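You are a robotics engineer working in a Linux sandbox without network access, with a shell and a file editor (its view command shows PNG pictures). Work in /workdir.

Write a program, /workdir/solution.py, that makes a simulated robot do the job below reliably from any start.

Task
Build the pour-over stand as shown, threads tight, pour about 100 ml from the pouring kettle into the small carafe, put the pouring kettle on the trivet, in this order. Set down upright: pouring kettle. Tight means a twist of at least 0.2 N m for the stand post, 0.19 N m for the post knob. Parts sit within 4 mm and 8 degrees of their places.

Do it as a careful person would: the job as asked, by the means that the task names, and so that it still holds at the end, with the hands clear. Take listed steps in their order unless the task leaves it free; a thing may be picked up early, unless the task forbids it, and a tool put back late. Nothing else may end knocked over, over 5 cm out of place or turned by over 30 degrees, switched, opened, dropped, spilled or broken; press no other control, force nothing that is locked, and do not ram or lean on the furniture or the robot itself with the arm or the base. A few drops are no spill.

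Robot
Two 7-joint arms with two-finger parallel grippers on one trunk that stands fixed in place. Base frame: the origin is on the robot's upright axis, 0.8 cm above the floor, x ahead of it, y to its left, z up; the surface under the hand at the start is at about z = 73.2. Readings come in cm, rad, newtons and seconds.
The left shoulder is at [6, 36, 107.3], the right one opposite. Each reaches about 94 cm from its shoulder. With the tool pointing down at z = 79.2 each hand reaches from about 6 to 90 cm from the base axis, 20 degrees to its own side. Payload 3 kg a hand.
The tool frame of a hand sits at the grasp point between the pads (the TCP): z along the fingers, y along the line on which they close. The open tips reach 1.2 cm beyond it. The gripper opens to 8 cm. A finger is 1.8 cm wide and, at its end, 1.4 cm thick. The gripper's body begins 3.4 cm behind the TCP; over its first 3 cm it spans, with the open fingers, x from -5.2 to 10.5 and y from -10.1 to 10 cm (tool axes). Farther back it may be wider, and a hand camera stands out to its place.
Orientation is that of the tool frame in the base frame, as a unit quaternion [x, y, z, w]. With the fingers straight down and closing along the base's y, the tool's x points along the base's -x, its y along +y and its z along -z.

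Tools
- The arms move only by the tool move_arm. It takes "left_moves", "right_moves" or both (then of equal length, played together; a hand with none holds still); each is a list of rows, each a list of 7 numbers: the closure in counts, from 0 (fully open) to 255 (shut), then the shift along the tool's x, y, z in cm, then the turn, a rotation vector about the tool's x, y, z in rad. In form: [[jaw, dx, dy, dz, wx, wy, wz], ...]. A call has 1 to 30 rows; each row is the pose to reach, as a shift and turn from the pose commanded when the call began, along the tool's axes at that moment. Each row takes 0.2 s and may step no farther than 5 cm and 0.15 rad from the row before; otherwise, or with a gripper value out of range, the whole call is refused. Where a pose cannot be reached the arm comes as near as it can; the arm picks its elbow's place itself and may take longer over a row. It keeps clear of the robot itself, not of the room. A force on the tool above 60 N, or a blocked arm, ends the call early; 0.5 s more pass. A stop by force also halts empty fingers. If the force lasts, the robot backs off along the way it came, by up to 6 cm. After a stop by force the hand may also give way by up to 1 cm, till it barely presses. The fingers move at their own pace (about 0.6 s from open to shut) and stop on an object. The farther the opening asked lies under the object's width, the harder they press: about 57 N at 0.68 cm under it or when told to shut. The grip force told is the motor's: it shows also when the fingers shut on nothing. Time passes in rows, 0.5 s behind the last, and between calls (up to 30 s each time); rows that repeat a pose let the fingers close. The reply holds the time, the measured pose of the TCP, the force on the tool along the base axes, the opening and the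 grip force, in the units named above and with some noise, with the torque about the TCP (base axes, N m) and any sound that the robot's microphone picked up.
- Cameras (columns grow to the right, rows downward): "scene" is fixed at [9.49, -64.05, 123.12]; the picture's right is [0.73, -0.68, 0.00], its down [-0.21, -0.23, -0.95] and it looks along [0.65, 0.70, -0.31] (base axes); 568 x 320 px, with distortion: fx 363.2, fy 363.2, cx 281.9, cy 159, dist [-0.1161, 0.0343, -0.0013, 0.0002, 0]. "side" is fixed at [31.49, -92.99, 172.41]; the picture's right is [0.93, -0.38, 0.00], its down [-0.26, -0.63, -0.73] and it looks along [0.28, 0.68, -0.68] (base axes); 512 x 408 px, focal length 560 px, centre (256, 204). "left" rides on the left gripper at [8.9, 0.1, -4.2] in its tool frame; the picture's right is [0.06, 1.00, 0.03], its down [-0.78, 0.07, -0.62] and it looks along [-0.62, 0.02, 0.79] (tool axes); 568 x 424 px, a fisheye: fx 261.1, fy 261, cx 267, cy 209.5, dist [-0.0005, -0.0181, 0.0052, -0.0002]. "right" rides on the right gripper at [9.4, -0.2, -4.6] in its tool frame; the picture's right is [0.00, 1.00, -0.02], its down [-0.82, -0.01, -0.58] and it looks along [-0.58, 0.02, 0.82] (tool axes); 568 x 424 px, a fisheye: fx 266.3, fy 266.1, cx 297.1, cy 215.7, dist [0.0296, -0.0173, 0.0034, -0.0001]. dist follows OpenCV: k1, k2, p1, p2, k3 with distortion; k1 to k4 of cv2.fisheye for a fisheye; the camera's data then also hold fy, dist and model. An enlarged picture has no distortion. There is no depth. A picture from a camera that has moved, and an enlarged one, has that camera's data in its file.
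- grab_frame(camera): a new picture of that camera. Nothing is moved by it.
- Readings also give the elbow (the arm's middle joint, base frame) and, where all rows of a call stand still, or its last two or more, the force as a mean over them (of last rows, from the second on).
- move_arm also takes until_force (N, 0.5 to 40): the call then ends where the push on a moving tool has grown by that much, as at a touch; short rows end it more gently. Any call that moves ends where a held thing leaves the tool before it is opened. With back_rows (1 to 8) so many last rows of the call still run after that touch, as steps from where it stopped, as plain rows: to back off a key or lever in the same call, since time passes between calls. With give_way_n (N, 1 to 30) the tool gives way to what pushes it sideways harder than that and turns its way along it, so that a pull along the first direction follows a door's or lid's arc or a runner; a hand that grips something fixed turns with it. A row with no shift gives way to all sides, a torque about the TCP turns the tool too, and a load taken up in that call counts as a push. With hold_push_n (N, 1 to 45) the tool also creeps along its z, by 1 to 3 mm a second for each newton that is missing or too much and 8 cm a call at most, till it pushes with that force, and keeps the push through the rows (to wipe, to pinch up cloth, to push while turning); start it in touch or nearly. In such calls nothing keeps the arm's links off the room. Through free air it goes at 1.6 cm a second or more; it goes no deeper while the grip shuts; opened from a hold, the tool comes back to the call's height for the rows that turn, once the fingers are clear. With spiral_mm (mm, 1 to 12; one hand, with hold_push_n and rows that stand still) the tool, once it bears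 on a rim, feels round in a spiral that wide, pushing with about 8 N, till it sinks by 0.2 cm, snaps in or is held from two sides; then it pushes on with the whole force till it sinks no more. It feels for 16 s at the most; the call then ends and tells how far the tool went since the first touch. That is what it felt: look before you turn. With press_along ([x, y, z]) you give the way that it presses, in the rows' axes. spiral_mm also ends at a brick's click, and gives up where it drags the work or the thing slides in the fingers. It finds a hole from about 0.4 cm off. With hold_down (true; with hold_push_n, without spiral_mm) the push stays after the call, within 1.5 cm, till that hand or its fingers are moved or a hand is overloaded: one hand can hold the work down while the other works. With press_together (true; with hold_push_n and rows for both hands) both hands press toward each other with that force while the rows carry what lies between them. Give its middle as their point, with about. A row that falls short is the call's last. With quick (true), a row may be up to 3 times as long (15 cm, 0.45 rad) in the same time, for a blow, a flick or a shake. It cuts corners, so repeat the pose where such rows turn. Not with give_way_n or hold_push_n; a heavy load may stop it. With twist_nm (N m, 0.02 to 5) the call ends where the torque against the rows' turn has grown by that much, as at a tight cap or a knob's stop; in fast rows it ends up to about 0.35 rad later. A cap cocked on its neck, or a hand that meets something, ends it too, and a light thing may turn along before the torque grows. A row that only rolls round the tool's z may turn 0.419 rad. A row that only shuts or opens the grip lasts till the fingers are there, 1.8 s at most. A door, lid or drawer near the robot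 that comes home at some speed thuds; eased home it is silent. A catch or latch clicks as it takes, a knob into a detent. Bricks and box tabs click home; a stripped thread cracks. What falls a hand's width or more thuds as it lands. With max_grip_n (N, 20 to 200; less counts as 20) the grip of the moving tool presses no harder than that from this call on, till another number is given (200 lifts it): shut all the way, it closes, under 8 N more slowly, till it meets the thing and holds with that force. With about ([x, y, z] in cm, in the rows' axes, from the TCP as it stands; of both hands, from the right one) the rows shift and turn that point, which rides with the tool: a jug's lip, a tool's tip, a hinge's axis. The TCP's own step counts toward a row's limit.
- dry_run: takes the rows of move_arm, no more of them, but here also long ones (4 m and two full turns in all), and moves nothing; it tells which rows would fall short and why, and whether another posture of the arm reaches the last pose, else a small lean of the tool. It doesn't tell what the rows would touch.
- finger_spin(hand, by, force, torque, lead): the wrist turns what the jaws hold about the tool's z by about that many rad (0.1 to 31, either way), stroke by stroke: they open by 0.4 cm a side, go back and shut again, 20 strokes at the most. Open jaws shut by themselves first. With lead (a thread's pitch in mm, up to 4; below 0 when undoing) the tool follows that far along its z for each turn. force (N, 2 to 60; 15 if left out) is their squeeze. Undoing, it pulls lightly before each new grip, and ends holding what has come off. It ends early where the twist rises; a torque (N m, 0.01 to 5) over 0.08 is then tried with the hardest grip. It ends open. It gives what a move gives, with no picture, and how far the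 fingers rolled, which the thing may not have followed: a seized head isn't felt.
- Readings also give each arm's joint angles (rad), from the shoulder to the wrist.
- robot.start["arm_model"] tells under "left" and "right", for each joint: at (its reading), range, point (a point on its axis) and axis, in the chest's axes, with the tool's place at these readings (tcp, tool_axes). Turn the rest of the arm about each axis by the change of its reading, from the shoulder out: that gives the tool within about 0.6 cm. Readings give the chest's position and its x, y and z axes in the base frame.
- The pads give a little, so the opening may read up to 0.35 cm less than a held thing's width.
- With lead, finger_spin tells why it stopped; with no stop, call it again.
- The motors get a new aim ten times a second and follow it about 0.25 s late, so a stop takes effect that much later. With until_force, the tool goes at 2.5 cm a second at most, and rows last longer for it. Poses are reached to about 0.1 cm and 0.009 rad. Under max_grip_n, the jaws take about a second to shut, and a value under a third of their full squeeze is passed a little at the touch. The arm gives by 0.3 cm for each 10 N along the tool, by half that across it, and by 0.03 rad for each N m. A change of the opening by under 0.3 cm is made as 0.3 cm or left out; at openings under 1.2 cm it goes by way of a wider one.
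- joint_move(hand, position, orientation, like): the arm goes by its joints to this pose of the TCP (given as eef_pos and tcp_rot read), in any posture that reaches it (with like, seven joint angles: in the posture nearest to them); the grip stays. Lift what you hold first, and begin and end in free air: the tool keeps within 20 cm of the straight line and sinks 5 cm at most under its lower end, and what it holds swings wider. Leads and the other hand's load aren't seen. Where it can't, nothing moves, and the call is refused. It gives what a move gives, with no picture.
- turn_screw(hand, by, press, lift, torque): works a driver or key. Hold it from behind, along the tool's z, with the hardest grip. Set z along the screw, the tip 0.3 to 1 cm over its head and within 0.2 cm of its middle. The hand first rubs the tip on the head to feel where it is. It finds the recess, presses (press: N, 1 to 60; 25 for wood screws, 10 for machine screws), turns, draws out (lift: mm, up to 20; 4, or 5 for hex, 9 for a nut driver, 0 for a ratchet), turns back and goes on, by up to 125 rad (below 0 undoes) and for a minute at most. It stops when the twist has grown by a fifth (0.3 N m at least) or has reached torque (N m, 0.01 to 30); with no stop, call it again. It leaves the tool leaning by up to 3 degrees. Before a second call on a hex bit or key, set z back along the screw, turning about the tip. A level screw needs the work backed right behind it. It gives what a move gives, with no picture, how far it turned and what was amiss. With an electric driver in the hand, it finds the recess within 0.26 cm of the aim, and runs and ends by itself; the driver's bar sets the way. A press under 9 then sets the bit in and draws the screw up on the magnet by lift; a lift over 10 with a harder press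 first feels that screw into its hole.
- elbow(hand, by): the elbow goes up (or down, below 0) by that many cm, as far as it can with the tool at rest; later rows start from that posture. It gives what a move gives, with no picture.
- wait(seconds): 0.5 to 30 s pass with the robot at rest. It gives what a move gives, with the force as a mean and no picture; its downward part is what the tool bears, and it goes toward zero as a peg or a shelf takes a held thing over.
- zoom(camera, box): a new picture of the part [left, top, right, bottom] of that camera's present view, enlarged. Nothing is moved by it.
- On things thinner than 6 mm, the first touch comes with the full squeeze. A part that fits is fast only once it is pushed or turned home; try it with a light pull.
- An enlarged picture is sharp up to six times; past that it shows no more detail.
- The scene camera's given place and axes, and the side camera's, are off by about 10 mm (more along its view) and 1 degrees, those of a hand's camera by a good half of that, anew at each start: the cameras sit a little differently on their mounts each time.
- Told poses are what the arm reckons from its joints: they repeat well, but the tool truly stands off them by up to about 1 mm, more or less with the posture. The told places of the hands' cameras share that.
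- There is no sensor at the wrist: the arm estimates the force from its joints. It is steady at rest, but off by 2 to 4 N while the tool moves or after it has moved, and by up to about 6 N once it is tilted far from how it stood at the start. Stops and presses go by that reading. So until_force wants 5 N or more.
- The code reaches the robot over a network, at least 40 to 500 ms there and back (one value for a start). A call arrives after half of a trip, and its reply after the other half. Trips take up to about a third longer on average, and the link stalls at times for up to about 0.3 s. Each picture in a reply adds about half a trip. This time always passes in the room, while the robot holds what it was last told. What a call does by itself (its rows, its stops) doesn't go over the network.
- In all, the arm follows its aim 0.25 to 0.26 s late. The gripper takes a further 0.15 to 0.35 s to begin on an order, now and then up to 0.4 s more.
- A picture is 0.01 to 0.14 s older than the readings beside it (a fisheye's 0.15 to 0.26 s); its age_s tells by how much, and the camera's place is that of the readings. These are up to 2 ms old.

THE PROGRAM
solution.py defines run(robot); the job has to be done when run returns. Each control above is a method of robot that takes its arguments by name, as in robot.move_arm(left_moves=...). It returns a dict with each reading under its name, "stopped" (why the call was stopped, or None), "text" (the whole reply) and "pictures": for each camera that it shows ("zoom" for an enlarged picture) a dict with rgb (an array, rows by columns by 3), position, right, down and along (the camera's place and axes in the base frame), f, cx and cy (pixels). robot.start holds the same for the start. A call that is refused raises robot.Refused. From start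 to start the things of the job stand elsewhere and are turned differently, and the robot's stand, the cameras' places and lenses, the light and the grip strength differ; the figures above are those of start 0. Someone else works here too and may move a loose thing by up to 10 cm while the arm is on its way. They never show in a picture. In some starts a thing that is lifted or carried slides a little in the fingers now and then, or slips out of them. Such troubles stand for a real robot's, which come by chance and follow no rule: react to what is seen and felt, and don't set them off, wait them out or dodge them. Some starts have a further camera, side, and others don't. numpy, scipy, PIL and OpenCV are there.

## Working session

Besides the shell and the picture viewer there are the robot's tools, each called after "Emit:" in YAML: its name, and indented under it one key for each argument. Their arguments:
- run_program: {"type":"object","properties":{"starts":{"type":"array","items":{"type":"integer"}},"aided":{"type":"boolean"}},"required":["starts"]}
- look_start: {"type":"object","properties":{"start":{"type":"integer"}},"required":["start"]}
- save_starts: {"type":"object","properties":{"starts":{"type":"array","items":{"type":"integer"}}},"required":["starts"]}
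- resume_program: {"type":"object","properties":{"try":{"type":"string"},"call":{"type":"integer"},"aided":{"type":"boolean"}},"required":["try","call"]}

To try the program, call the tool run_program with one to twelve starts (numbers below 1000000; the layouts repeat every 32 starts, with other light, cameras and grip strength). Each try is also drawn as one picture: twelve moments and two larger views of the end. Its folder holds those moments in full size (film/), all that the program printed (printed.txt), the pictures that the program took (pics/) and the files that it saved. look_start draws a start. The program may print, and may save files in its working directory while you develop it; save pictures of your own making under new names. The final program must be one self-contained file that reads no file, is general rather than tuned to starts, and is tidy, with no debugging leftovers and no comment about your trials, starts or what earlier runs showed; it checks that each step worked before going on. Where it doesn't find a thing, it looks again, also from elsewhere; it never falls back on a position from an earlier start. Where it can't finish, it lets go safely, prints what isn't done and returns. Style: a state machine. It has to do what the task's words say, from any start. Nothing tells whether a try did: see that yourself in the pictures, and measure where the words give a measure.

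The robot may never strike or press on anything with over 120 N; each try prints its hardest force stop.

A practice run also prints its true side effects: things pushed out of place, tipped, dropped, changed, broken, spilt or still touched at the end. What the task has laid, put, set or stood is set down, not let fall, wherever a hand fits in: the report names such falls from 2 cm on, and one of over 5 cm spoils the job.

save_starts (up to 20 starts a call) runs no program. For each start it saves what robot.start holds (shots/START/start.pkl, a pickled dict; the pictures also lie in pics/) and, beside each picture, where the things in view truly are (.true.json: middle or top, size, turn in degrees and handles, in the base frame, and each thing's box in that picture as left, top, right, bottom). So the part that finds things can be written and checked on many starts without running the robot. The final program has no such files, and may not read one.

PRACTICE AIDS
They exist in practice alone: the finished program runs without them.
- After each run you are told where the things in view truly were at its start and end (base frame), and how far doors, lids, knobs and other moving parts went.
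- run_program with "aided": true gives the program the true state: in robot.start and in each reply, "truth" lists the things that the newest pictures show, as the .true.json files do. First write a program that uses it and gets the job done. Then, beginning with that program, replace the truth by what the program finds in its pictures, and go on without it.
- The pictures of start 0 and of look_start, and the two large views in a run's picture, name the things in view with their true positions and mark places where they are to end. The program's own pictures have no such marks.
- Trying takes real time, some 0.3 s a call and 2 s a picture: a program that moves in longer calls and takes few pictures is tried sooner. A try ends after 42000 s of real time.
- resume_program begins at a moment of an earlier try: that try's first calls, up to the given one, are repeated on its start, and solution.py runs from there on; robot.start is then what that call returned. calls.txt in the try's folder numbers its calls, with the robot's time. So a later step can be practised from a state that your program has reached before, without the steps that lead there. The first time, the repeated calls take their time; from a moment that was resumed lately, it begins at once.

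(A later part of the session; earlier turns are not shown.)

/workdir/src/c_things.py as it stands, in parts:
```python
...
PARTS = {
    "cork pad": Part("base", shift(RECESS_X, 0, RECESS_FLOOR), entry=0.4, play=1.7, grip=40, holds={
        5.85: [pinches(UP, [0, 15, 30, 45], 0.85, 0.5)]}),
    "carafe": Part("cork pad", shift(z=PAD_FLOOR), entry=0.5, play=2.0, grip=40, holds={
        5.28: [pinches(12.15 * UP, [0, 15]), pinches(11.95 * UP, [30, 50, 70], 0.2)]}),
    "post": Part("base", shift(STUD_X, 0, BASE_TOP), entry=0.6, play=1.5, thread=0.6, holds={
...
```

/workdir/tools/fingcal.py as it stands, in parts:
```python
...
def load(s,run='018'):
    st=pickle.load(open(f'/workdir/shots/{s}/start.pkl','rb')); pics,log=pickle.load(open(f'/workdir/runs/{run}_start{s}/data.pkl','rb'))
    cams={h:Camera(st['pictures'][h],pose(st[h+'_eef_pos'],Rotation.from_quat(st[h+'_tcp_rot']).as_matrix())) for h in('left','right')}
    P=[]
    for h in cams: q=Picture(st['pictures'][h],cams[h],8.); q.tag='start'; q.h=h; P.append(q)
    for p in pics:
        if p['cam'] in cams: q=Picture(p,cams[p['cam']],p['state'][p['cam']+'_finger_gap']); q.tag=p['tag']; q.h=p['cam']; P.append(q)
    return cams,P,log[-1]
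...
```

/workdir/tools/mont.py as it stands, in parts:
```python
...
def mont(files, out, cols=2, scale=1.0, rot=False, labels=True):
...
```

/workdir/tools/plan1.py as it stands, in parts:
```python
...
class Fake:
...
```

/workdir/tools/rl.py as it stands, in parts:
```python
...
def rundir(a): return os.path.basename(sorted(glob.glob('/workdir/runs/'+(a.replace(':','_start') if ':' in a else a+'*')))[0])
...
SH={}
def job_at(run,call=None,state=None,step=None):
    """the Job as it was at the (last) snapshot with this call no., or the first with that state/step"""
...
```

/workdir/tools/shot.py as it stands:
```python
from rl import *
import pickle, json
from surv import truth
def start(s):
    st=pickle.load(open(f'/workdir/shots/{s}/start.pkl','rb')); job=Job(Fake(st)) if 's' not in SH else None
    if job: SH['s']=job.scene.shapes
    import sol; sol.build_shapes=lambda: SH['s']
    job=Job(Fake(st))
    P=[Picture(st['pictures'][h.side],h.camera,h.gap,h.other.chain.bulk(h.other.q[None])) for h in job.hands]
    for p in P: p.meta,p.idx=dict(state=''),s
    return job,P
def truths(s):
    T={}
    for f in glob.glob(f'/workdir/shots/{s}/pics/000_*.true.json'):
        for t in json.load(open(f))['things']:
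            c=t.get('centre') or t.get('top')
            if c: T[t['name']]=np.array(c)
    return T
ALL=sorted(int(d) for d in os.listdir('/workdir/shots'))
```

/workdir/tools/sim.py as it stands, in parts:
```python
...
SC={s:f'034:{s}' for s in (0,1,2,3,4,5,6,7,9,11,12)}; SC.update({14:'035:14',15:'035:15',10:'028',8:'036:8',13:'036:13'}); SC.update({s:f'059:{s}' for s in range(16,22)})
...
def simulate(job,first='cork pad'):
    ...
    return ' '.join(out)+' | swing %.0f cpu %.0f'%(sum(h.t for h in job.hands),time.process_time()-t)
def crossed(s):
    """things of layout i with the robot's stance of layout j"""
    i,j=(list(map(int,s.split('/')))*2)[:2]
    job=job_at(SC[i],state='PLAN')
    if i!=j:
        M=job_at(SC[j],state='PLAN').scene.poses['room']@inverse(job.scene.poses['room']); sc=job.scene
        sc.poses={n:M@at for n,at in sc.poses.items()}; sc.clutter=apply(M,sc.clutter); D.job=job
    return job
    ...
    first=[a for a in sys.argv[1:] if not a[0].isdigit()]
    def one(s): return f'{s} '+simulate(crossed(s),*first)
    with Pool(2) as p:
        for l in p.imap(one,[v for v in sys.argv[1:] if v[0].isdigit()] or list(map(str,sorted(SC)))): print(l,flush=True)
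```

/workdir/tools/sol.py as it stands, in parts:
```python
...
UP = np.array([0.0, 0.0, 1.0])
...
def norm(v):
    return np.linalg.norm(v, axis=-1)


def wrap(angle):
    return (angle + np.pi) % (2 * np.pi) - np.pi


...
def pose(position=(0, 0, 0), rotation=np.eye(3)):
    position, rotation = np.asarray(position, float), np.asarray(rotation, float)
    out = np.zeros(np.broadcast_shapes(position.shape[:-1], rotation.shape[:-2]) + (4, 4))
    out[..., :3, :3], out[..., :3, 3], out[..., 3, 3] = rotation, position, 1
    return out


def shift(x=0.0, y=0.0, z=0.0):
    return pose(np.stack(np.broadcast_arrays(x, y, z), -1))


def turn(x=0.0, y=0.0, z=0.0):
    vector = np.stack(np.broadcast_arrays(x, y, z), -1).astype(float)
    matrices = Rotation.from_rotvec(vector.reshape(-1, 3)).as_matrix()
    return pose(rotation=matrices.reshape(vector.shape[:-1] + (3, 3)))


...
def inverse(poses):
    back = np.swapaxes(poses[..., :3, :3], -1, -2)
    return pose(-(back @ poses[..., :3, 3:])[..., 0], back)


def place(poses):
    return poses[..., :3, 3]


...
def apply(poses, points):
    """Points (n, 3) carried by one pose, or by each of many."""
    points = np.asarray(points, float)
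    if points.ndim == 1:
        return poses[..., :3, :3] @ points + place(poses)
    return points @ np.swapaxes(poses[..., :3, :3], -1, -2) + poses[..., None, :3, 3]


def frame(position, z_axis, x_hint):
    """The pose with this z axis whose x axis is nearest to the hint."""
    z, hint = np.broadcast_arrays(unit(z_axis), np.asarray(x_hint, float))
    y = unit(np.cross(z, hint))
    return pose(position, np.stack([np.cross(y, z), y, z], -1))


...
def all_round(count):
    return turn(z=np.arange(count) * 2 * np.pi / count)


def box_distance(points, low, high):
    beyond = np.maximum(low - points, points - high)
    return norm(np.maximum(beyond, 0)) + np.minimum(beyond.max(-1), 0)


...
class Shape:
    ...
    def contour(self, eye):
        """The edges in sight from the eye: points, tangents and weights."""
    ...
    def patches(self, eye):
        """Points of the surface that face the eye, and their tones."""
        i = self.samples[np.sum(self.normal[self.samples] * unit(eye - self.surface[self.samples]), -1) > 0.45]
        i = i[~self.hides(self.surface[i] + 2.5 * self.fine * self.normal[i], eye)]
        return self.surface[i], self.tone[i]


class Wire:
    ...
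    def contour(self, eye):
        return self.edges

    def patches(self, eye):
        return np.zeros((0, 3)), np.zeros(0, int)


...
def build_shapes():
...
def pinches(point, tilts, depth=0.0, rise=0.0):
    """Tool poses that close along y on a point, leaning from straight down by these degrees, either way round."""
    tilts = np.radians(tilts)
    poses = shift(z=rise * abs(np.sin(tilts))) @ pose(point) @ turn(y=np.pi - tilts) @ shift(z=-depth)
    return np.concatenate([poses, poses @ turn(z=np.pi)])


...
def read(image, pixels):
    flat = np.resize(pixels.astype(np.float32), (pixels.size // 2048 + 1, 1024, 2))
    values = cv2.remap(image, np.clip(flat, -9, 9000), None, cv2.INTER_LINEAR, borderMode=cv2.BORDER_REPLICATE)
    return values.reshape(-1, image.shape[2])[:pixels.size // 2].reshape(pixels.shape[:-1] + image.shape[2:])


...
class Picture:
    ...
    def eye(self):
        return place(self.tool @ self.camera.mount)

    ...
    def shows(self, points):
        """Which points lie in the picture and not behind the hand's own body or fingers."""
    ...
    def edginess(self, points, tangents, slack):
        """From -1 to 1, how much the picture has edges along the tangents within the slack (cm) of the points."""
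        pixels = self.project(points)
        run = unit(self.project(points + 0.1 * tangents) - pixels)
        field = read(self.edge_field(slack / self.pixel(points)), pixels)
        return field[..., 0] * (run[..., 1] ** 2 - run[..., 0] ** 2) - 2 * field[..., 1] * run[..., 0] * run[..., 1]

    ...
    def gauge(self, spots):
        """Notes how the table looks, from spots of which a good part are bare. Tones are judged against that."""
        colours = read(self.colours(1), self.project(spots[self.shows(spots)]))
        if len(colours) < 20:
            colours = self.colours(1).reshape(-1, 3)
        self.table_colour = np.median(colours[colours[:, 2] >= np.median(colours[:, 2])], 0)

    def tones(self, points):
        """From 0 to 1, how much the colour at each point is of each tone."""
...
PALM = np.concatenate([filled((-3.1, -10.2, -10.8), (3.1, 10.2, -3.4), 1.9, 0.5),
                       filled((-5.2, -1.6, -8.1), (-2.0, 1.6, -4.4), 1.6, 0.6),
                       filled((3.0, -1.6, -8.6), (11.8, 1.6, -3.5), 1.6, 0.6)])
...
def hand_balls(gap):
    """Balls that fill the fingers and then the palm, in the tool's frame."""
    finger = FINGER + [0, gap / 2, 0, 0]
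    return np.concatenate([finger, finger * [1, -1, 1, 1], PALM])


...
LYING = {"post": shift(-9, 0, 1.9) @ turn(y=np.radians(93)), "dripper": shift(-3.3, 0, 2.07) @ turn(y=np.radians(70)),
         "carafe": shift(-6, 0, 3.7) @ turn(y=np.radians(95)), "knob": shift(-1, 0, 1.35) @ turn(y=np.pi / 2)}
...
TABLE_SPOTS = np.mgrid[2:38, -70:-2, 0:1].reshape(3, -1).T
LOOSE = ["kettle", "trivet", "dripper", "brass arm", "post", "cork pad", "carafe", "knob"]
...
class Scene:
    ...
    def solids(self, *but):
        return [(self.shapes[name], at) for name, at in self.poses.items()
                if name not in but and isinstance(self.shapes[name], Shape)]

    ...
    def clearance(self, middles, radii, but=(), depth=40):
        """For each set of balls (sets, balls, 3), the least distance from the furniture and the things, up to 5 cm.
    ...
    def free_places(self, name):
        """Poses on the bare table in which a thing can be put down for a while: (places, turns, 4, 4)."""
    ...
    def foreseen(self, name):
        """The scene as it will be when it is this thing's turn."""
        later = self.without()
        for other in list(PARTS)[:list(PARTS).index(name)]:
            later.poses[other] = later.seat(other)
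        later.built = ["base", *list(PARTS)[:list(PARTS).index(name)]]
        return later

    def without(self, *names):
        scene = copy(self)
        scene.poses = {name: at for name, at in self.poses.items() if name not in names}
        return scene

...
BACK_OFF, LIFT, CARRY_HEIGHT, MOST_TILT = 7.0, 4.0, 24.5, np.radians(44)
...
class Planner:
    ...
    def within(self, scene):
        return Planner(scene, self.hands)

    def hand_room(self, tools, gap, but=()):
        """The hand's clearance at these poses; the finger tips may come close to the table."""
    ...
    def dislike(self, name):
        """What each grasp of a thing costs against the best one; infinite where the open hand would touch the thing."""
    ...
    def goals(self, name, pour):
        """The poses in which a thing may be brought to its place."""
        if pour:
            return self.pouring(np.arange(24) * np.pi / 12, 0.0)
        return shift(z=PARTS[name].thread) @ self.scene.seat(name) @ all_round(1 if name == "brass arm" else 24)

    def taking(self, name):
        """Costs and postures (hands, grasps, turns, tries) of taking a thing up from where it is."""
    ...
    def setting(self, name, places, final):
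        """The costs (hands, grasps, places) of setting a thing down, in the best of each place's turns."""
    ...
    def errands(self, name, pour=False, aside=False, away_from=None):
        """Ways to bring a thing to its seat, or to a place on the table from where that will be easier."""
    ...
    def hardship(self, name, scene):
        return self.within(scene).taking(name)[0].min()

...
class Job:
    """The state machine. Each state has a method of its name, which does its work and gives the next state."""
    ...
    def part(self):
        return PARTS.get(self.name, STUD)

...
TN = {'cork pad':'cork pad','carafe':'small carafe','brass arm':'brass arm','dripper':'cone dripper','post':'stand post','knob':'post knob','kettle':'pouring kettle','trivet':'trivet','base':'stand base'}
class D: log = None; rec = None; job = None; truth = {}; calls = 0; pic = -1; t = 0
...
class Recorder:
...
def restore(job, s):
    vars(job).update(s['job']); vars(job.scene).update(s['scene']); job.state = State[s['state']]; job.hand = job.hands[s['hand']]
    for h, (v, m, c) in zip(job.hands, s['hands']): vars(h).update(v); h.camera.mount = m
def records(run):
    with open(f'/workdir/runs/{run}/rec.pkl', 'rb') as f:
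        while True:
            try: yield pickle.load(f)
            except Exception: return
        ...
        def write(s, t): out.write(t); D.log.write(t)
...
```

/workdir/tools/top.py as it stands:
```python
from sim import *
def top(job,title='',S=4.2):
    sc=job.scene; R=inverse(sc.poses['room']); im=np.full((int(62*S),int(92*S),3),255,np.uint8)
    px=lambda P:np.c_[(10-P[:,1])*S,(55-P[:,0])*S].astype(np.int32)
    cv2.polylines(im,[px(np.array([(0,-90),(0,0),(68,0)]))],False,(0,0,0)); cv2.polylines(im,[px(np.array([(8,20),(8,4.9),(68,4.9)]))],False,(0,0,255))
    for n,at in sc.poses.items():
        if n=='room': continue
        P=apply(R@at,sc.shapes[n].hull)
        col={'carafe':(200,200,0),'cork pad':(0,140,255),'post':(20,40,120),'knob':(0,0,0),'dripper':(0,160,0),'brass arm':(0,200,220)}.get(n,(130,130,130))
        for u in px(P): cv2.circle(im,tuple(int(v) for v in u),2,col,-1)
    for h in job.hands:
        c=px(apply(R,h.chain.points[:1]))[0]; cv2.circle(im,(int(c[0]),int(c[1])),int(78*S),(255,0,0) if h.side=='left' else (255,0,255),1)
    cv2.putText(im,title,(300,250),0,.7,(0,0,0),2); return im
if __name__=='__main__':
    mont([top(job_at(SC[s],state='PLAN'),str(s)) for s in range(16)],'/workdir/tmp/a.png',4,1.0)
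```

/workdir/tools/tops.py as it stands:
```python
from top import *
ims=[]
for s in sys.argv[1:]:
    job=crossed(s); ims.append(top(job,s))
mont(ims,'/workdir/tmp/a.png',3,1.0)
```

```bash
cd /workdir && grep -n -A10 "^def pinches" src/c_things.py; cd tools; cat > post1.py <<'E'
from top import *
def explain(job,name,scene=None):
    sc=scene or job.scene; pl=job.planner.within(sc); part=PARTS[name]
    poses=sc.poses[name]@all_round(24 if part.round else 1); tools=(poses@part.grasps[:,None]).reshape(-1,4,4)
    gap=part.openings.max(); r0=pl.hand_room(tools,gap,[name]); r1=pl.hand_room(shift(z=LIFT)@tools,gap,[name]); r2=pl.hand_room(tools@shift(z=-BACK_OFF),gap,[name])
    dis=np.repeat(pl.dislike(name),len(poses))
    print(name,'room pose',place(inverse(sc.poses['room'])@sc.poses[name]),(inverse(sc.poses['room'])@sc.poses[name])[:3,2],'n',len(tools),'at',(r0>.15).sum(),r0.max().round(2),'lift',((r0>.15)&(r1>.15)).sum(),'back',((r0>.15)&(r1>.15)&(r2>.15)).sum(),'liked',((np.minimum(np.minimum(r0,r1),r2)>.15)&np.isfinite(dis)).sum())
    t=pl.taking(name)[0]; print(' taking',t.min((1,2,3)),np.isfinite(t).any(3).sum((1,2)))
    for h,g,k in np.argwhere(np.isfinite(t).any(3))[:400:max(1,np.isfinite(t).any(3).sum()//12)]:
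        T=inverse(sc.poses['room'])@poses[k]@part.grasps[g]; print('  ',h,g,k,place(part.grasps[g]),'z',T[:3,2],'x',T[:3,0],t[h,g,k].min().round(1))
if __name__=='__main__':
    job=job_at('074:22',state='PLAN',step='post'); explain(job,'post')
    pl=job.planner; places=job.scene.free_places('post'); print(places.shape); R=inverse(job.scene.poses['room']); print([(place(R@p[0])[:2].round().tolist(),round(p[0][2,2])) for p in places])
    print(pl.setting('post',places,False).min(1).round(0))
    mont([top(job,'22')],'/workdir/tmp/a.png',1,1.0)
E
python post1.py
```

```text
68:def pinches(point, tilts, depth=0.0, rise=0.0):
69-    """Tool poses that close along y on a point, leaning from straight down by these degrees, either way round."""
70-    tilts = np.radians(tilts)
71-    poses = shift(z=rise * abs(np.sin(tilts))) @ pose(point) @ turn(y=np.pi - tilts) @ shift(z=-depth)
72-    return np.concatenate([poses, poses @ turn(z=np.pi)])
73-
74-
75-@dataclass
76-class Part:
77-    """Where a thing goes and how it is held: pinches for each width, of which the very first is the best."""
78-    parent: str
post room pose [13.16 -6.05  1.84] [-0.83  0.56 -0.06] n 1176 at 0 0.04 lift 0 back 0 liked 0
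 taking [inf inf] [0 0]
(12, 12, 4, 4)
[([6.0, -12.0], 1), ([4.0, -20.0], 0), ([7.0, -3.0], 0), ([7.0, -64.0], 1), ([8.0, -22.0], 1), ([31.0, -19.0], 1), ([30.0, -28.0], 0), ([15.0, -7.0], 1), ([7.0, -13.0], 0), ([23.0, -8.0], 0), ([6.0, -6.0], 0), ([20.0, -49.0], 1)]
[[ 1.  1.  1. inf  1. inf inf  1. inf inf inf inf]
 [ 1.  1.  1.  1.  1.  1.  2.  1. inf inf inf  1.]]
```

View /workdir/tmp/a.png

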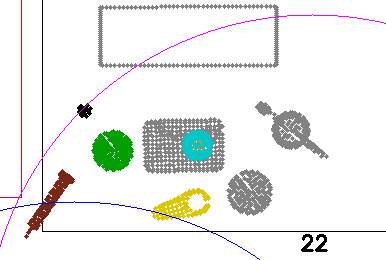

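```bash
cd /workdir/tools; cat > lay.py <<'E'
"""layouts from truth: tmp/layouts.pkl = {L: poses in base frame}"""
from shot import *
res=pickle.load(open('/workdir/tmp/room3.pkl','rb')); start(0); S=SH['s']; out={}
for L in range(32):
    T={}
    for s in res:
        if s%32==L:
            for f in glob.glob(f'/workdir/shots/{s}/pics/000_*.true.json'):
                for t in json.load(open(f))['things']:
                    if 'centre' in t or t['name'] not in T: T[t['name']]=t
    z=T['cork pad']['centre'][2]-.7; P={}
    for n in ('room','base','leaflet'):
        A=[r[0][n] for s,r in res.items() if s%32==L]
        if n=='base': A=[a if a[1,0]<0 or abs(a[1,0])<.0 else a@turn(z=np.pi) for a in A]
        P[n]=frame([*np.mean([place(a)[:2] for a in A],0),z],UP,np.mean([a[:3,0] for a in A],0))
    for n in LOOSE:
        t=T[TN[n]]; c=np.array(t.get('centre') or t['top']); yaw=np.radians([v for k,v in t.items() if 'turn' in k or 'yaw' in k][0])
        rest=LYING[n] if n=='post' and c[2]-z<4 else np.eye(4)
        at=turn(z=yaw+{'kettle':np.pi}.get(n,0))@rest; P[n]=pose([*(c-apply(at,S[n].middle))[:2],z])@at
    out[L]=P
pickle.dump(out,open('/workdir/tmp/layouts.pkl','wb'))
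from sim import SC
for L in list(range(16))+[22]:
    sc=job_at(SC.get(L,'074:22'),state='PLAN').scene; P=out[L]
    ang=lambda n,k: np.degrees(wrap(np.arctan2(*sc.poses[n][1::-1,k])-np.arctan2(*P[n][1::-1,k]))).round()
    print(L,'max err %.1f'%max(norm(apply(P[n],S[n].middle)-apply(sc.poses[n],S[n].middle)) for n in P),'kettle',ang('kettle',0),'arm',ang('brass arm',0),'base',ang('base',0),'post',ang('post',2) if P['post'][2,2]<.5 else 'up')
E
python lay.py
```

```text
0 max err 0.8 kettle 0.0 arm -0.0 base -0.0 post -3.0
1 max err 1.2 kettle -1.0 arm 1.0 base -0.0 post -0.0
2 max err 1.1 kettle -0.0 arm 0.0 base 0.0 post 81.0
3 max err 1.3 kettle -0.0 arm 0.0 base -1.0 post 82.0
4 max err 1.0 kettle -0.0 arm -1.0 base -0.0 post -1.0
5 max err 1.2 kettle -0.0 arm -0.0 base -0.0 post -0.0
6 max err 1.0 kettle -1.0 arm -0.0 base -0.0 post 0.0
7 max err 1.6 kettle -0.0 arm 0.0 base 0.0 post -82.0
8 max err 1.7 kettle 0.0 arm 0.0 base 0.0 post 0.0
9 max err 0.8 kettle 0.0 arm -0.0 base -0.0 post 0.0
10 max err 1.1 kettle -1.0 arm 0.0 base -0.0 post 0.0
11 max err 0.6 kettle 0.0 arm 1.0 base 1.0 post 96.0
12 max err 0.6 kettle 0.0 arm 0.0 base 0.0 post -90.0
13 max err 0.9 kettle 0.0 arm 0.0 base 0.0 post -0.0
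14 max err 1.0 kettle -0.0 arm 0.0 base 0.0 post 90.0
15 max err 0.8 kettle -1.0 arm -0.0 base 0.0 post -0.0
22 max err 0.8 kettle -0.0 arm 1.0 base -0.0 post -49.0
```

```bash
cd /workdir/tools; python - <<'E'
s=open('lay.py').read()
s=s.replace("    out[L]=P\n","""    if P['post'][2,2]<.5:
        c=apply(P['post'],S['post'].middle); C=pose(c)@turn(z=np.arange(120)*np.pi/60)@pose(-c)@P['post']; score=np.zeros(120)
        for s in res:
            if s%32==L:
                for p in start(s)[1]:
                    p.gauge(apply(P['room'],TABLE_SPOTS)); off=np.mgrid[-1.5:1.6:.5,-1.5:1.6:.5,0:1].reshape(3,-1).T
                    for k,at in enumerate(C):
                        X,t,w=S['post'].contour(apply(inverse(at),p.eye)); X,t=apply(at,X)[::3],(t@at[:3,:3].T)[::3]
                        Y,tn=S['post'].patches(apply(inverse(at),p.eye)); Y=apply(at,Y)
                        if p.shows(X).mean()>.9: score[k]+=(p.edginess(X+off[:,None],t,.4).mean(1)*(.3+p.tones(Y+off[:,None])[:,np.arange(len(Y)),tn].mean(1))).max()
        P['post']=C[score.argmax()]
    out[L]=P
""").replace("print(L,'max err","0 and print(L,'max err")
s+="    print(L,ang('post',2),end='; ')\n"
s+="""print()
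for n in ['base','leaflet']+LOOSE:
    X=np.array([apply(inverse(P['room'])@P[n],S[n].middle)[:2] for P in out.values()]); print(n,X.min(0),X.max(0),'dist',np.round([f([norm(apply(P[n],S[n].middle)[:2]) for P in out.values()]) for f in (min,max)]))
"""
open('lay.py','w').write(s)
E
python lay.py; cat top.py
```

```text
0 -3.0; 1 -0.0; 2 -0.0; 3 -2.0; 4 -1.0; 5 -0.0; 6 0.0; 7 173.0; 8 0.0; 9 0.0; 10 0.0; 11 177.0; 12 -0.0; 13 -0.0; 14 0.0; 15 -0.0; 22 -1.0; 
base [ 19.45 -36.55] [ 21.65 -32.17] dist [71. 84.]
leaflet [ 37.12 -47.75] [ 50.6  -23.65] dist [ 93. 114.]
kettle [ 11.36 -67.33] [ 32.07 -55.01] dist [70. 91.]
trivet [  7.39 -52.86] [ 17.25 -45.23] dist [61. 74.]
dripper [ 14.   -23.89] [33.43 -3.55] dist [70. 98.]
brass arm [  3.28 -52.68] [ 26.26 -12.21] dist [56. 86.]
post [  2.75 -27.52] [33.48 -0.95] dist [63. 87.]
cork pad [  4.57 -23.51] [36.02 -3.23] dist [56. 91.]
carafe [  7.27 -27.5 ] [35.81 -2.4 ] dist [64. 97.]
knob [  1.94 -36.5 ] [38.16 -1.44] dist [59. 97.]
from sim import *
def top(job,title='',S=4.2):
    sc=job.scene; R=inverse(sc.poses['room']); im=np.full((int(62*S),int(92*S),3),255,np.uint8)
    px=lambda P:np.c_[(10-P[:,1])*S,(55-P[:,0])*S].astype(np.int32)
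    cv2.polylines(im,[px(np.array([(0,-90),(0,0),(68,0)]))],False,(0,0,0)); cv2.polylines(im,[px(np.array([(8,20),(8,4.9),(68,4.9)]))],False,(0,0,255))
    for n,at in sc.poses.items():
        if n=='room': continue
        P=apply(R@at,sc.shapes[n].hull)
        col={'carafe':(200,200,0),'cork pad':(0,140,255),'post':(20,40,120),'knob':(0,0,0),'dripper':(0,160,0),'brass arm':(0,200,220)}.get(n,(130,130,130))
        for u in px(P): cv2.circle(im,tuple(int(v) for v in u),2,col,-1)
    for h in job.hands:
        c=px(apply(R,h.chain.points[:1]))[0]; cv2.circle(im,(int(c[0]),int(c[1])),int(78*S),(255,0,0) if h.side=='left' else (255,0,255),1)
    cv2.putText(im,title,(300,250),0,.7,(0,0,0),2); return im
if __name__=='__main__':
    mont([top(job_at(SC[s],state='PLAN'),str(s)) for s in range(16)],'/workdir/tmp/a.png',4,1.0)
```

```bash
cd /workdir/tools; python - <<'E'
s=open('sim.py').read()
a=s.index('def crossed'); b=s.index("if __name__")
s=s[:a]+'''LAY=pickle.load(open('/workdir/tmp/layouts.pkl','rb')); BARE={}
def crossed(s):
    """L: a layout; i/j: things of layout i with the robot's stance of layout j; N>=100: a random mix"""
    if not BARE:
        for r in records(rundir('034:0')):
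            if r[0]=='start': BARE['start']=r[1]
            if r[0]=='snap' and r[2]['state']=='PLAN': BARE['snap']=pickle.dumps(r[2]); break
        import sol; SH['s']=build_shapes(); sol.build_shapes=lambda:SH['s']
    job=D.job=Job(Fake(BARE['start'])); restore(job,pickle.loads(BARE['snap'])); sc=job.scene; S=sc.shapes
    i,j=(list(map(int,s.split('/')))*2)[:2]; clutter=apply(inverse(sc.poses['room']),sc.clutter); clutter=clutter[clutter[:,1]<-60]
    if i<100: M=LAY[j]['room']@inverse(LAY[i]['room']); sc.poses={n:M@at for n,at in LAY[i].items()}
    else:
        g=np.random.default_rng(i); far=lambda n,at:min(norm((apply(at,S[n].middle)-h.chain.points[0])[:2]) for h in job.hands)
        while True:
            P=LAY[g.integers(32)]; sc.poses={n:P[n].copy() for n in ('room','base','leaflet','trivet')}
            for n in ['kettle','post','brass arm','dripper','carafe','cork pad','knob']:
                for _ in range(60):
                    Q=LAY[g.integers(32)]; at=P['room']@inverse(Q['room'])@Q[n]; c=apply(at,S[n].middle)
                    at=pose(c+[*g.normal(0,1.5,2),0])@turn(z=g.normal(0,.2 if n=='brass arm' else .5))@pose(-c)@at
                    H=apply(at,S[n].hull); r=apply(inverse(P['room'])@at,S[n].middle); m=1.5 if n in ('post','knob') else 2.5
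                    if r[0]>m and r[1]<-m and far(n,at)<max(far(n,Q[n]) for Q in LAY.values()) and sc.clearance(H[None],0,depth=68)[0]>.3 and all(norm(H[:,None,:2]-apply(b,o.hull)[:,:2]).min()>1.3 for o,b in sc.solids()): sc.poses[n]=at; break
                else: break
            else: break
    sc.clutter=apply(sc.poses['room'],clutter); return job
'''+s[b:]
s=s.replace("list(map(str,sorted(SC)))","list(map(str,range(32)))").replace("    def one(s): return f'{s} '+simulate(crossed(s),*first)","""    def one(s):
        try: return f'{s} '+simulate(crossed(s),*first)
        except Exception: return f'{s} CRASH '+traceback.format_exc()[-600:].replace('\\n',' | ')""")
open('sim.py','w').write(s)
E
(python sim.py $(seq 0 31) $(seq 100 179) > ../tmp/sim_a.txt 2>&1; echo done) 
```

```text
Still running in the background as job /tmp/bash_jobs.1000/911afef34add (pid 4375).
```

```bash
cd /workdir; wc -l tmp/sim_a.txt; grep -n "TROUBLE\|CRASH\|\[" tmp/sim_a.txt | cut -d: -f2- | sed 's/ | swing.*//' | cut -c1-220
```

```text
112 tmp/sim_a.txt
22 cork:R1.9 cara:R1.6 TROUBLE PLAN: no way was found to take the post
24 cork:R1.8 cara:R2.2 post:Lv(29)19.5 post:Lv(16)8.9 post:L1.6 bras:R1.7 knob:L3.2 stop2.6@120/27/-13 drip:R1.7 kett:R4.2 TROUBLE CARRY: no way was found to carry the kettle
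25 base:Rv(20)0.0 cork:R2.9 post:Rv(16)6.4 cara:L3.6 post:R1.8 bras:R2.3 knob:Lv(6)9.2 knob:R2.4 TROUBLE SCREW: no free way was found for the left arm
100 cork:R2.3 cara:L2.0 post:Lv(10)9.0 post:L1.6 bras:R1.7 knob:R2.1 TROUBLE SCREW: no free way was found for the left arm
104 cork:R1.9 cara:R2.0 TROUBLE PLAN: no way was found to take the post
127 base:Rv(20)0.0 cork:R2.5 cara:L2.6 TROUBLE PLAN: no way was found to take the post
140 drip:Rv(20)7.2 cork:R1.9 cara:Lv(15)10.9 cara:R1.6 TROUBLE PLAN: no way was found to take the post
143 cork:R1.8 cara:L2.8 post:Lv(10)11.6 post:R1.7 bras:R1.7 knob:Lv(9)8.3 knob:R2.3 TROUBLE SCREW: no free way was found for the left arm
148 cork:L2.0 cara:L1.6 post:Lv(14)8.3 post:L1.7 bras:L1.6 TROUBLE PLAN: no way was found to take the knob
161 cork:L3.0 cara:R1.8 TROUBLE PLAN: no way was found to take the post
162 cork:L1.9 cara:L1.6 TROUBLE PLAN: no way was found to take the post
163 cork:L3.0 cara:L1.9 TROUBLE PLAN: no way was found to take the post
164 cork:L2.4 cara:L1.6 TROUBLE PLAN: no way was found to take the post
172 cork:L1.8 cara:L2.0 TROUBLE PLAN: no way was found to take the post
```

```bash
cd /workdir/tools; python tops.py 104 127 140 161 162 163 164 172 148; python - <<'E'
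from post1 import *
for s in '104 127 140 161 162 163 164 172'.split():
    job=crossed(s); print(s,end=' '); explain(job,'post',job.scene.foreseen('post').without('dripper','knob','brass arm'))
job=crossed('148'); explain(job,'knob',job.scene.without('dripper','post','carafe','brass arm'))
E
```

```text
104 post room pose [-2.74 -7.99  1.9 ] [ 0.85  0.52 -0.05] n 1176 at 19 2.32 lift 19 back 15 liked 10
 taking [2.61 2.44] [10 10]
   0 3 0 [-0.29  0.    3.08] z [-0.26 -0.16 -0.95] x [-0.81 -0.5   0.31] 2.6
   0 4 0 [-0.3  0.   3. ] z [-0.04 -0.03 -1.  ] x [-0.85 -0.52  0.05] 2.7
   0 5 0 [-0.28  0.    2.9 ] z [ 0.25  0.15 -0.96] x [-0.81 -0.5  -0.29] 3.1
   0 10 0 [-0.3  0.   3. ] z [-0.04 -0.03 -1.  ] x [ 0.85  0.52 -0.05] 2.7
   0 11 0 [-0.28  0.    2.9 ] z [ 0.25  0.15 -0.96] x [0.81 0.5  0.29] 3.0
   0 12 0 [-0.23  0.    2.81] z [ 0.51  0.32 -0.8 ] x [0.68 0.42 0.6 ] 3.4
   0 16 0 [-0.42  0.    6.5 ] z [-0.04 -0.03 -1.  ] x [-0.85 -0.52  0.05] 2.7
   0 22 0 [-0.42  0.    6.5 ] z [-0.04 -0.03 -1.  ] x [ 0.85  0.52 -0.05] 6.9
   0 23 0 [-0.39  0.    6.36] z [ 0.25  0.15 -0.96] x [0.81 0.5  0.29] 3.1
   0 28 0 [-0.53  0.   10.  ] z [-0.04 -0.03 -1.  ] x [-0.85 -0.52  0.05] 12.0
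   1 3 0 [-0.29  0.    3.08] z [-0.26 -0.16 -0.95] x [-0.81 -0.5   0.31] 2.4
   1 4 0 [-0.3  0.   3. ] z [-0.04 -0.03 -1.  ] x [-0.85 -0.52  0.05] 2.6
   1 5 0 [-0.28  0.    2.9 ] z [ 0.25  0.15 -0.96] x [-0.81 -0.5  -0.29] 3.2
   1 10 0 [-0.3  0.   3. ] z [-0.04 -0.03 -1.  ] x [ 0.85  0.52 -0.05] 2.7
   1 11 0 [-0.28  0.    2.9 ] z [ 0.25  0.15 -0.96] x [0.81 0.5  0.29] 3.0
   1 12 0 [-0.23  0.    2.81] z [ 0.51  0.32 -0.8 ] x [0.68 0.42 0.6 ] 3.4
   1 16 0 [-0.42  0.    6.5 ] z [-0.04 -0.03 -1.  ] x [-0.85 -0.52  0.05] 2.7
   1 22 0 [-0.42  0.    6.5 ] z [-0.04 -0.03 -1.  ] x [ 0.85  0.52 -0.05] 6.9
   1 23 0 [-0.39  0.    6.36] z [ 0.25  0.15 -0.96] x [0.81 0.5  0.29] 3.1
   1 28 0 [-0.53  0.   10.  ] z [-0.04 -0.03 -1.  ] x [-0.85 -0.52  0.05] 11.8
127 post room pose [ 11.75 -12.08   1.9 ] [-0.66  0.75 -0.05] n 1176 at 16 2.32 lift 16 back 15 liked 10
 taking [2.65  inf] [9 0]
   0 3 0 [-0.29  0.    3.08] z [ 0.2  -0.23 -0.95] x [ 0.63 -0.72  0.31] 3.5
   0 4 0 [-0.3  0.   3. ] z [ 0.03 -0.04 -1.  ] x [ 0.66 -0.75  0.05] 3.1
   0 5 0 [-0.28  0.    2.9 ] z [-0.19  0.22 -0.96] x [ 0.63 -0.72 -0.29] 3.6
   0 10 0 [-0.3  0.   3. ] z [ 0.03 -0.04 -1.  ] x [-0.66  0.75 -0.05] 2.6
   0 11 0 [-0.28  0.    2.9 ] z [-0.19  0.22 -0.96] x [-0.63  0.72  0.29] 2.9
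   0 16 0 [-0.42  0.    6.5 ] z [ 0.03 -0.04 -1.  ] x [ 0.66 -0.75  0.05] 3.4
   0 22 0 [-0.42  0.    6.5 ] z [ 0.03 -0.04 -1.  ] x [-0.66  0.75 -0.05] 2.9
   0 23 0 [-0.39  0.    6.36] z [-0.19  0.22 -0.96] x [-0.63  0.72  0.29] 3.0
   0 35 0 [-0.5   0.    9.82] z [-0.19  0.22 -0.96] x [-0.63  0.72  0.29] 4.0
140 post room pose [ 5.35 -2.66  1.9 ] [ 1.   -0.08 -0.05] n 1176 at 0 -0.0 lift 0 back 0 liked 0
 taking [inf inf] [0 0]
161 post room pose [14.01 -4.76  1.9 ] [ 0.99  0.14 -0.05] n 1176 at 0 -0.0 lift 0 back 0 liked 0
 taking [inf inf] [0 0]
162 post room pose [18.16 -9.51  1.9 ] [-0.87  0.49 -0.05] n 1176 at 8 2.24 lift 8 back 8 liked 6
 taking [2.93  inf] [6 0]
   0 4 0 [-0.3  0.   3. ] z [ 0.05 -0.03 -1.  ] x [ 0.87 -0.49  0.05] 3.5
   0 5 0 [-0.28  0.    2.9 ] z [-0.25  0.14 -0.96] x [ 0.83 -0.47 -0.29] 3.4
   0 10 0 [-0.3  0.   3. ] z [ 0.05 -0.03 -1.  ] x [-0.87  0.49 -0.05] 3.2
   0 11 0 [-0.28  0.    2.9 ] z [-0.25  0.14 -0.96] x [-0.83  0.47  0.29] 2.9
   0 12 0 [-0.23  0.    2.81] z [-0.52  0.3  -0.8 ] x [-0.69  0.39  0.6 ] 3.2
   0 23 0 [-0.39  0.    6.36] z [-0.25  0.14 -0.96] x [-0.83  0.47  0.29] 4.5
163 post room pose [15.29 -2.25  1.9 ] [ 0.99 -0.13 -0.05] n 1176 at 0 -0.0 lift 0 back 0 liked 0
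 taking [inf inf] [0 0]
164 post room pose [ 28.85 -23.8    1.9 ] [ 0.81  0.58 -0.05] n 1176 at 5 1.63 lift 5 back 5 liked 4
 taking [inf inf] [0 0]
172 post room pose [14.   -0.65  1.9 ] [ 0.98 -0.21 -0.05] n 1176 at 0 -0.0 lift 0 back 0 liked 0
 taking [inf inf] [0 0]
knob room pose [39.42 -5.13  0.  ] [0. 0. 1.] n 192 at 6 1.46 lift 6 back 4 liked 4
 taking [inf inf] [0 0]
```

View /workdir/tmp/a.png

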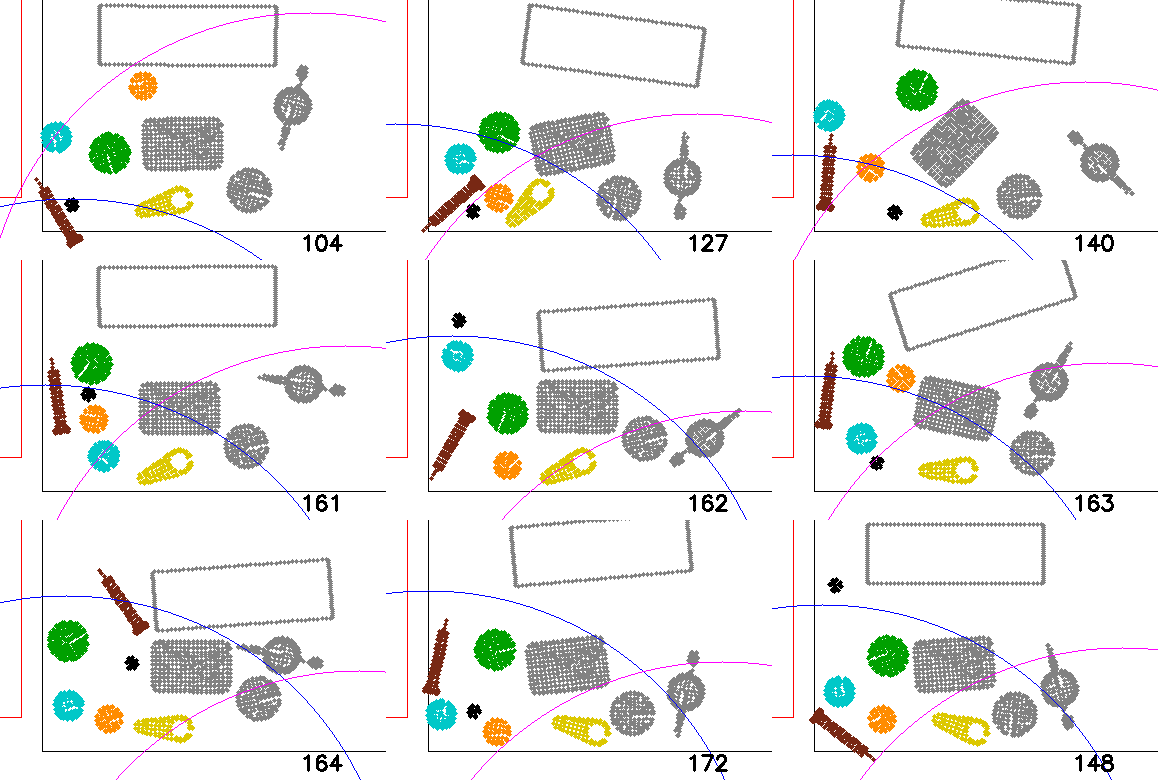

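```bash
cd /workdir/tools; cat > post2.py <<'E'
from post1 import *
for s in sys.argv[1:]:
    job=crossed(s); print(s,simulate(job)); pl=job.planner; sc=job.scene; R=inverse(sc.poses['room'])
    t=pl.taking('post')[0]; print(' taking',t.min((1,2,3)),'grasps',np.flatnonzero(np.isfinite(t).any((0,2,3))))
    for o in ('dripper','knob','brass arm'):
        if o not in sc.built: print('  without',o,pl.hardship('post',sc.without(o)).round(1),'its taking',pl.hardship(o,sc).round(1),[round(e.cost,1) for e in pl.errands(o,False,True,'post')])
    places=sc.free_places('post'); print(' places',[(place(R@p[0])[:2].round().tolist(),round(p[0][2,2])) for p in places]); print(pl.setting('post',places,False).min(1).round(0))
E
python post2.py 104 127 162
```

```text
104 cork:R1.9 cara:R2.0 TROUBLE PLAN: no way was found to take the post | swing 24 cpu 7
 taking [2.63 2.5 ] grasps [ 3  4  5 10 11 12]
  without dripper 2.5 its taking 0.9 [np.float64(11.2), np.float64(10.3)]
  without knob 2.5 its taking 1.7 [np.float64(11.3), np.float64(10.2)]
  without brass arm 2.5 its taking 0.9 [np.float64(9.2), np.float64(8.9)]
 places [([7.0, -16.0], 1), ([13.0, -23.0], 0), ([31.0, -12.0], 1), ([24.0, -17.0], 0), ([30.0, -20.0], 0), ([37.0, -19.0], 0), ([38.0, -6.0], 0), ([32.0, -3.0], 0), ([25.0, -4.0], 0), ([7.0, -64.0], 1), ([13.0, -7.0], 1), ([6.0, -13.0], 0), ([4.0, -40.0], 1), ([31.0, -47.0], 1)]
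[[ 1.  1. inf inf inf inf inf inf inf inf  1. inf  1. inf]
 [ 1.  1.  1.  1.  4. inf  1.  2. inf  1.  1. inf  1.  1.]]
127 base:Rv(20)0.0 cork:R2.5 cara:L2.6 TROUBLE PLAN: no way was found to take the post | swing 26 cpu 7
 taking [3.35  inf] grasps [ 3  4 10 11 35]
  without dripper 3.4 its taking 1.0 [np.float64(12.0), np.float64(12.1)]
  without knob 2.7 its taking 1.4 [np.float64(9.8), np.float64(9.9)]
  without brass arm 3.4 its taking 0.9 [np.float64(8.7), np.float64(8.8)]
 places [([31.0, -53.0], 1), ([31.0, -62.0], 0), ([31.0, -45.0], 0), ([11.0, -16.0], 1), ([4.0, -34.0], 1), ([31.0, -74.0], 0), ([31.0, -57.0], 0), ([20.0, -52.0], 1), ([29.0, -52.0], 0), ([31.0, -26.0], 1), ([31.0, -35.0], 0), ([31.0, -18.0], 0)]
[[inf inf inf  1.  1. inf inf inf inf  1. inf inf]
 [ 1. inf inf  1.  1. inf inf  1. inf  1. inf inf]]
162 cork:L1.9 cara:L1.6 TROUBLE PLAN: no way was found to take the post | swing 23 cpu 7
 taking [4.5 inf] grasps [23]
  without dripper 2.9 its taking 0.9 [np.float64(11.0)]
  without knob 4.5 its taking 1.7 [np.float64(9.9)]
  without brass arm 4.5 its taking 0.8 [np.float64(7.6), np.float64(8.1)]
 places [([26.0, -60.0], 1), ([6.0, -17.0], 1), ([10.0, -25.0], 0), ([4.0, -44.0], 1), ([31.0, -13.0], 1), ([22.0, -11.0], 0), ([29.0, -22.0], 0), ([36.0, -21.0], 0), ([40.0, -15.0], 0), ([33.0, -4.0], 0), ([26.0, -5.0], 0), ([4.0, -70.0], 1), ([2.0, -79.0], 0)]
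[[ 1.  1.  1.  1.  1.  1.  1.  2.  1.  1.  8.  1.  2.]
 [ 1.  1. inf  1. inf inf inf inf inf inf inf  1.  1.]]
```

```bash
cd /workdir/tools; cat > post2.py <<'E'
from post1 import *
for s in sys.argv[1:]:
    job=crossed(s); print(s,simulate(job)); pl=job.planner; sc=job.scene; R=inverse(sc.poses['room']); name='post'
    t=pl.taking('post')[0]; G=np.flatnonzero(np.isfinite(t).any((0,2,3)))
    places=sc.free_places('post'); th=pl.setting('post',places,False); print(th[:,G].min((0,1)).round(0), 'finish',pl.setting(name,pl.goals(name,False)[::3,None],True).min(),'g0',th[:,0].min(0).round(),pl.dislike('post')[:13])
    print([e.cost for e in pl.errands('post')])
E
python post2.py 104 162
```

```text
104 cork:R1.9 cara:R2.0 TROUBLE PLAN: no way was found to take the post | swing 24 cpu 8
[inf inf inf inf inf inf inf inf inf inf inf inf inf inf] finish 0.7839385776433241 g0 [ 1. inf  1. inf inf inf inf inf inf  2.  1. inf  1.  1.] [0.    inf 1.2  1.46 1.7  1.97 2.18  inf  inf  inf 1.7  1.97 2.18]
[]
162 cork:L1.9 cara:L1.6 TROUBLE PLAN: no way was found to take the post | swing 23 cpu 8
[inf inf inf inf inf inf inf inf inf inf inf inf  1.] finish 0.7758984569936717 g0 [inf  1. inf  1.  1. inf inf inf inf inf inf  1. inf] [0.    inf 1.2  1.46 1.7  1.97 2.18  inf  inf  inf 1.7  1.97 2.18]
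[]
```

```bash
cd /workdir/tools; cat > post3.py <<'E'
from post1 import *
def hr(pl,tools,gap,but):
    b=hand_balls(gap); M=apply(tools,b[:,:3]); h=box_distance(apply(inverse(pl.scene.poses['room']),M),(0,-200,-80),(70,0,0))-b[:,3]
    h[:,:-len(PALM)]+=1.5*(h[:,:-len(PALM)]>.2); return h.min(1),pl.scene.clearance(M,b[:,3],but),(M[...,2]-b[:,3]).min(1)-pl.scene.table
for s in sys.argv[1:]:
    job=job_at('074:22',state='PLAN',step='post') if s=='r' else crossed(s); sc=job.scene.foreseen('post').without('dripper','knob','brass arm'); pl=job.planner.within(sc); rows=[]
    for z in (2.4,3,6.5,10,13.5,14.5):
        for tilt in (0,15,30,45,60,75,90,110,130,145):
            T=sc.poses['post']@all_round(24)@pinches(z*UP,[tilt],.2+z/30)[0]; a,c,low=hr(pl,T,3.6,['post'])
            c2=np.minimum(hr(pl,shift(z=4)@T,3.6,['post'])[1],hr(pl,T@shift(z=-7),3.6,['post'])[1])
            rows+=[(z,tilt,k*15,a[k],c[k],c2[k],low[k]) for k in range(24) if a[k]>.15]
    R=np.array(rows); R=R[np.argsort(-np.minimum(R[:,3:6].min(1),1.5)-.01*R[:,6])]; print(s); print(R[:5]); print(' above table:'); print(R[R[:,6]>0][:3])
E
python post3.py r 140 161 163 172
```

```text
r
[[ 14.5    0.    15.     2.19   1.61   1.61  -5.31]
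 [ 14.5    0.    30.     2.8    1.81   1.81  -7.19]
 [ 14.5    0.    45.     3.37   2.32   2.32  -8.71]
 [ 14.5   45.   285.     1.86   5.     5.    -8.86]
 [ 14.5    0.   225.     3.37   2.32   2.32  -8.89]]
 above table:
[[ 14.5   45.     0.     1.8   -0.22  -0.22   0.16]
 [  2.4  110.     0.     1.74  -0.71  -0.71   0.67]
 [  3.   110.     0.     1.72  -1.04  -1.04   0.66]]
140
[[  2.4  110.     0.     2.26  -2.84  -2.84   0.76]
 [ 14.5   45.     0.     0.74  -2.93  -2.93   0.33]
 [ 13.5   45.     0.     0.77  -3.01  -3.01   0.36]
 [ 14.5   60.     0.     1.91  -3.04  -3.04   0.41]
 [ 13.5   60.     0.     1.93  -3.13  -3.13   0.43]]
 above table:
[[  2.4  110.     0.     2.26  -2.84  -2.84   0.76]
 [ 14.5   45.     0.     0.74  -2.93  -2.93   0.33]
 [ 13.5   45.     0.     0.77  -3.01  -3.01   0.36]]
161
[[  2.4  110.     0.     1.74  -2.53  -2.53   0.76]
 [  3.   110.     0.     1.72  -2.61  -2.61   0.74]
 [  2.4   90.     0.     2.33  -2.84  -2.87   0.83]
 [  3.    90.     0.     2.32  -2.92  -2.96   0.82]
 [  6.5  110.     0.     1.65  -3.1   -3.1    0.67]]
 above table:
[[  2.4  110.     0.     1.74  -2.53  -2.53   0.76]
 [  3.   110.     0.     1.72  -2.61  -2.61   0.74]
 [  2.4   90.     0.     2.33  -2.84  -2.87   0.83]]
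163
[[14.5  45.    0.    0.74 -2.42 -2.42  0.33]
 [13.5  45.    0.    0.77 -2.55 -2.55  0.36]
 [14.5  60.    0.    1.91 -2.6  -2.6   0.41]
 [13.5  60.    0.    1.93 -2.73 -2.73  0.43]
 [14.5  75.    0.    2.   -2.8  -2.8   0.5 ]]
 above table:
[[14.5  45.    0.    0.74 -2.42 -2.42  0.33]
 [13.5  45.    0.    0.77 -2.55 -2.55  0.36]
 [14.5  60.    0.    1.91 -2.6  -2.6   0.41]]
172
[[14.5  45.    0.    0.74 -2.43 -2.43  0.33]
 [13.5  45.    0.    0.77 -2.65 -2.65  0.36]
 [14.5  60.    0.    1.91 -2.73 -2.73  0.41]
 [13.5  60.    0.    1.93 -2.94 -2.94  0.43]
 [14.5  75.    0.    2.   -3.05 -3.05  0.5 ]]
 above table:
[[14.5  45.    0.    0.74 -2.43 -2.43  0.33]
 [13.5  45.    0.    0.77 -2.65 -2.65  0.36]
 [14.5  60.    0.    1.91 -2.73 -2.73  0.41]]
```

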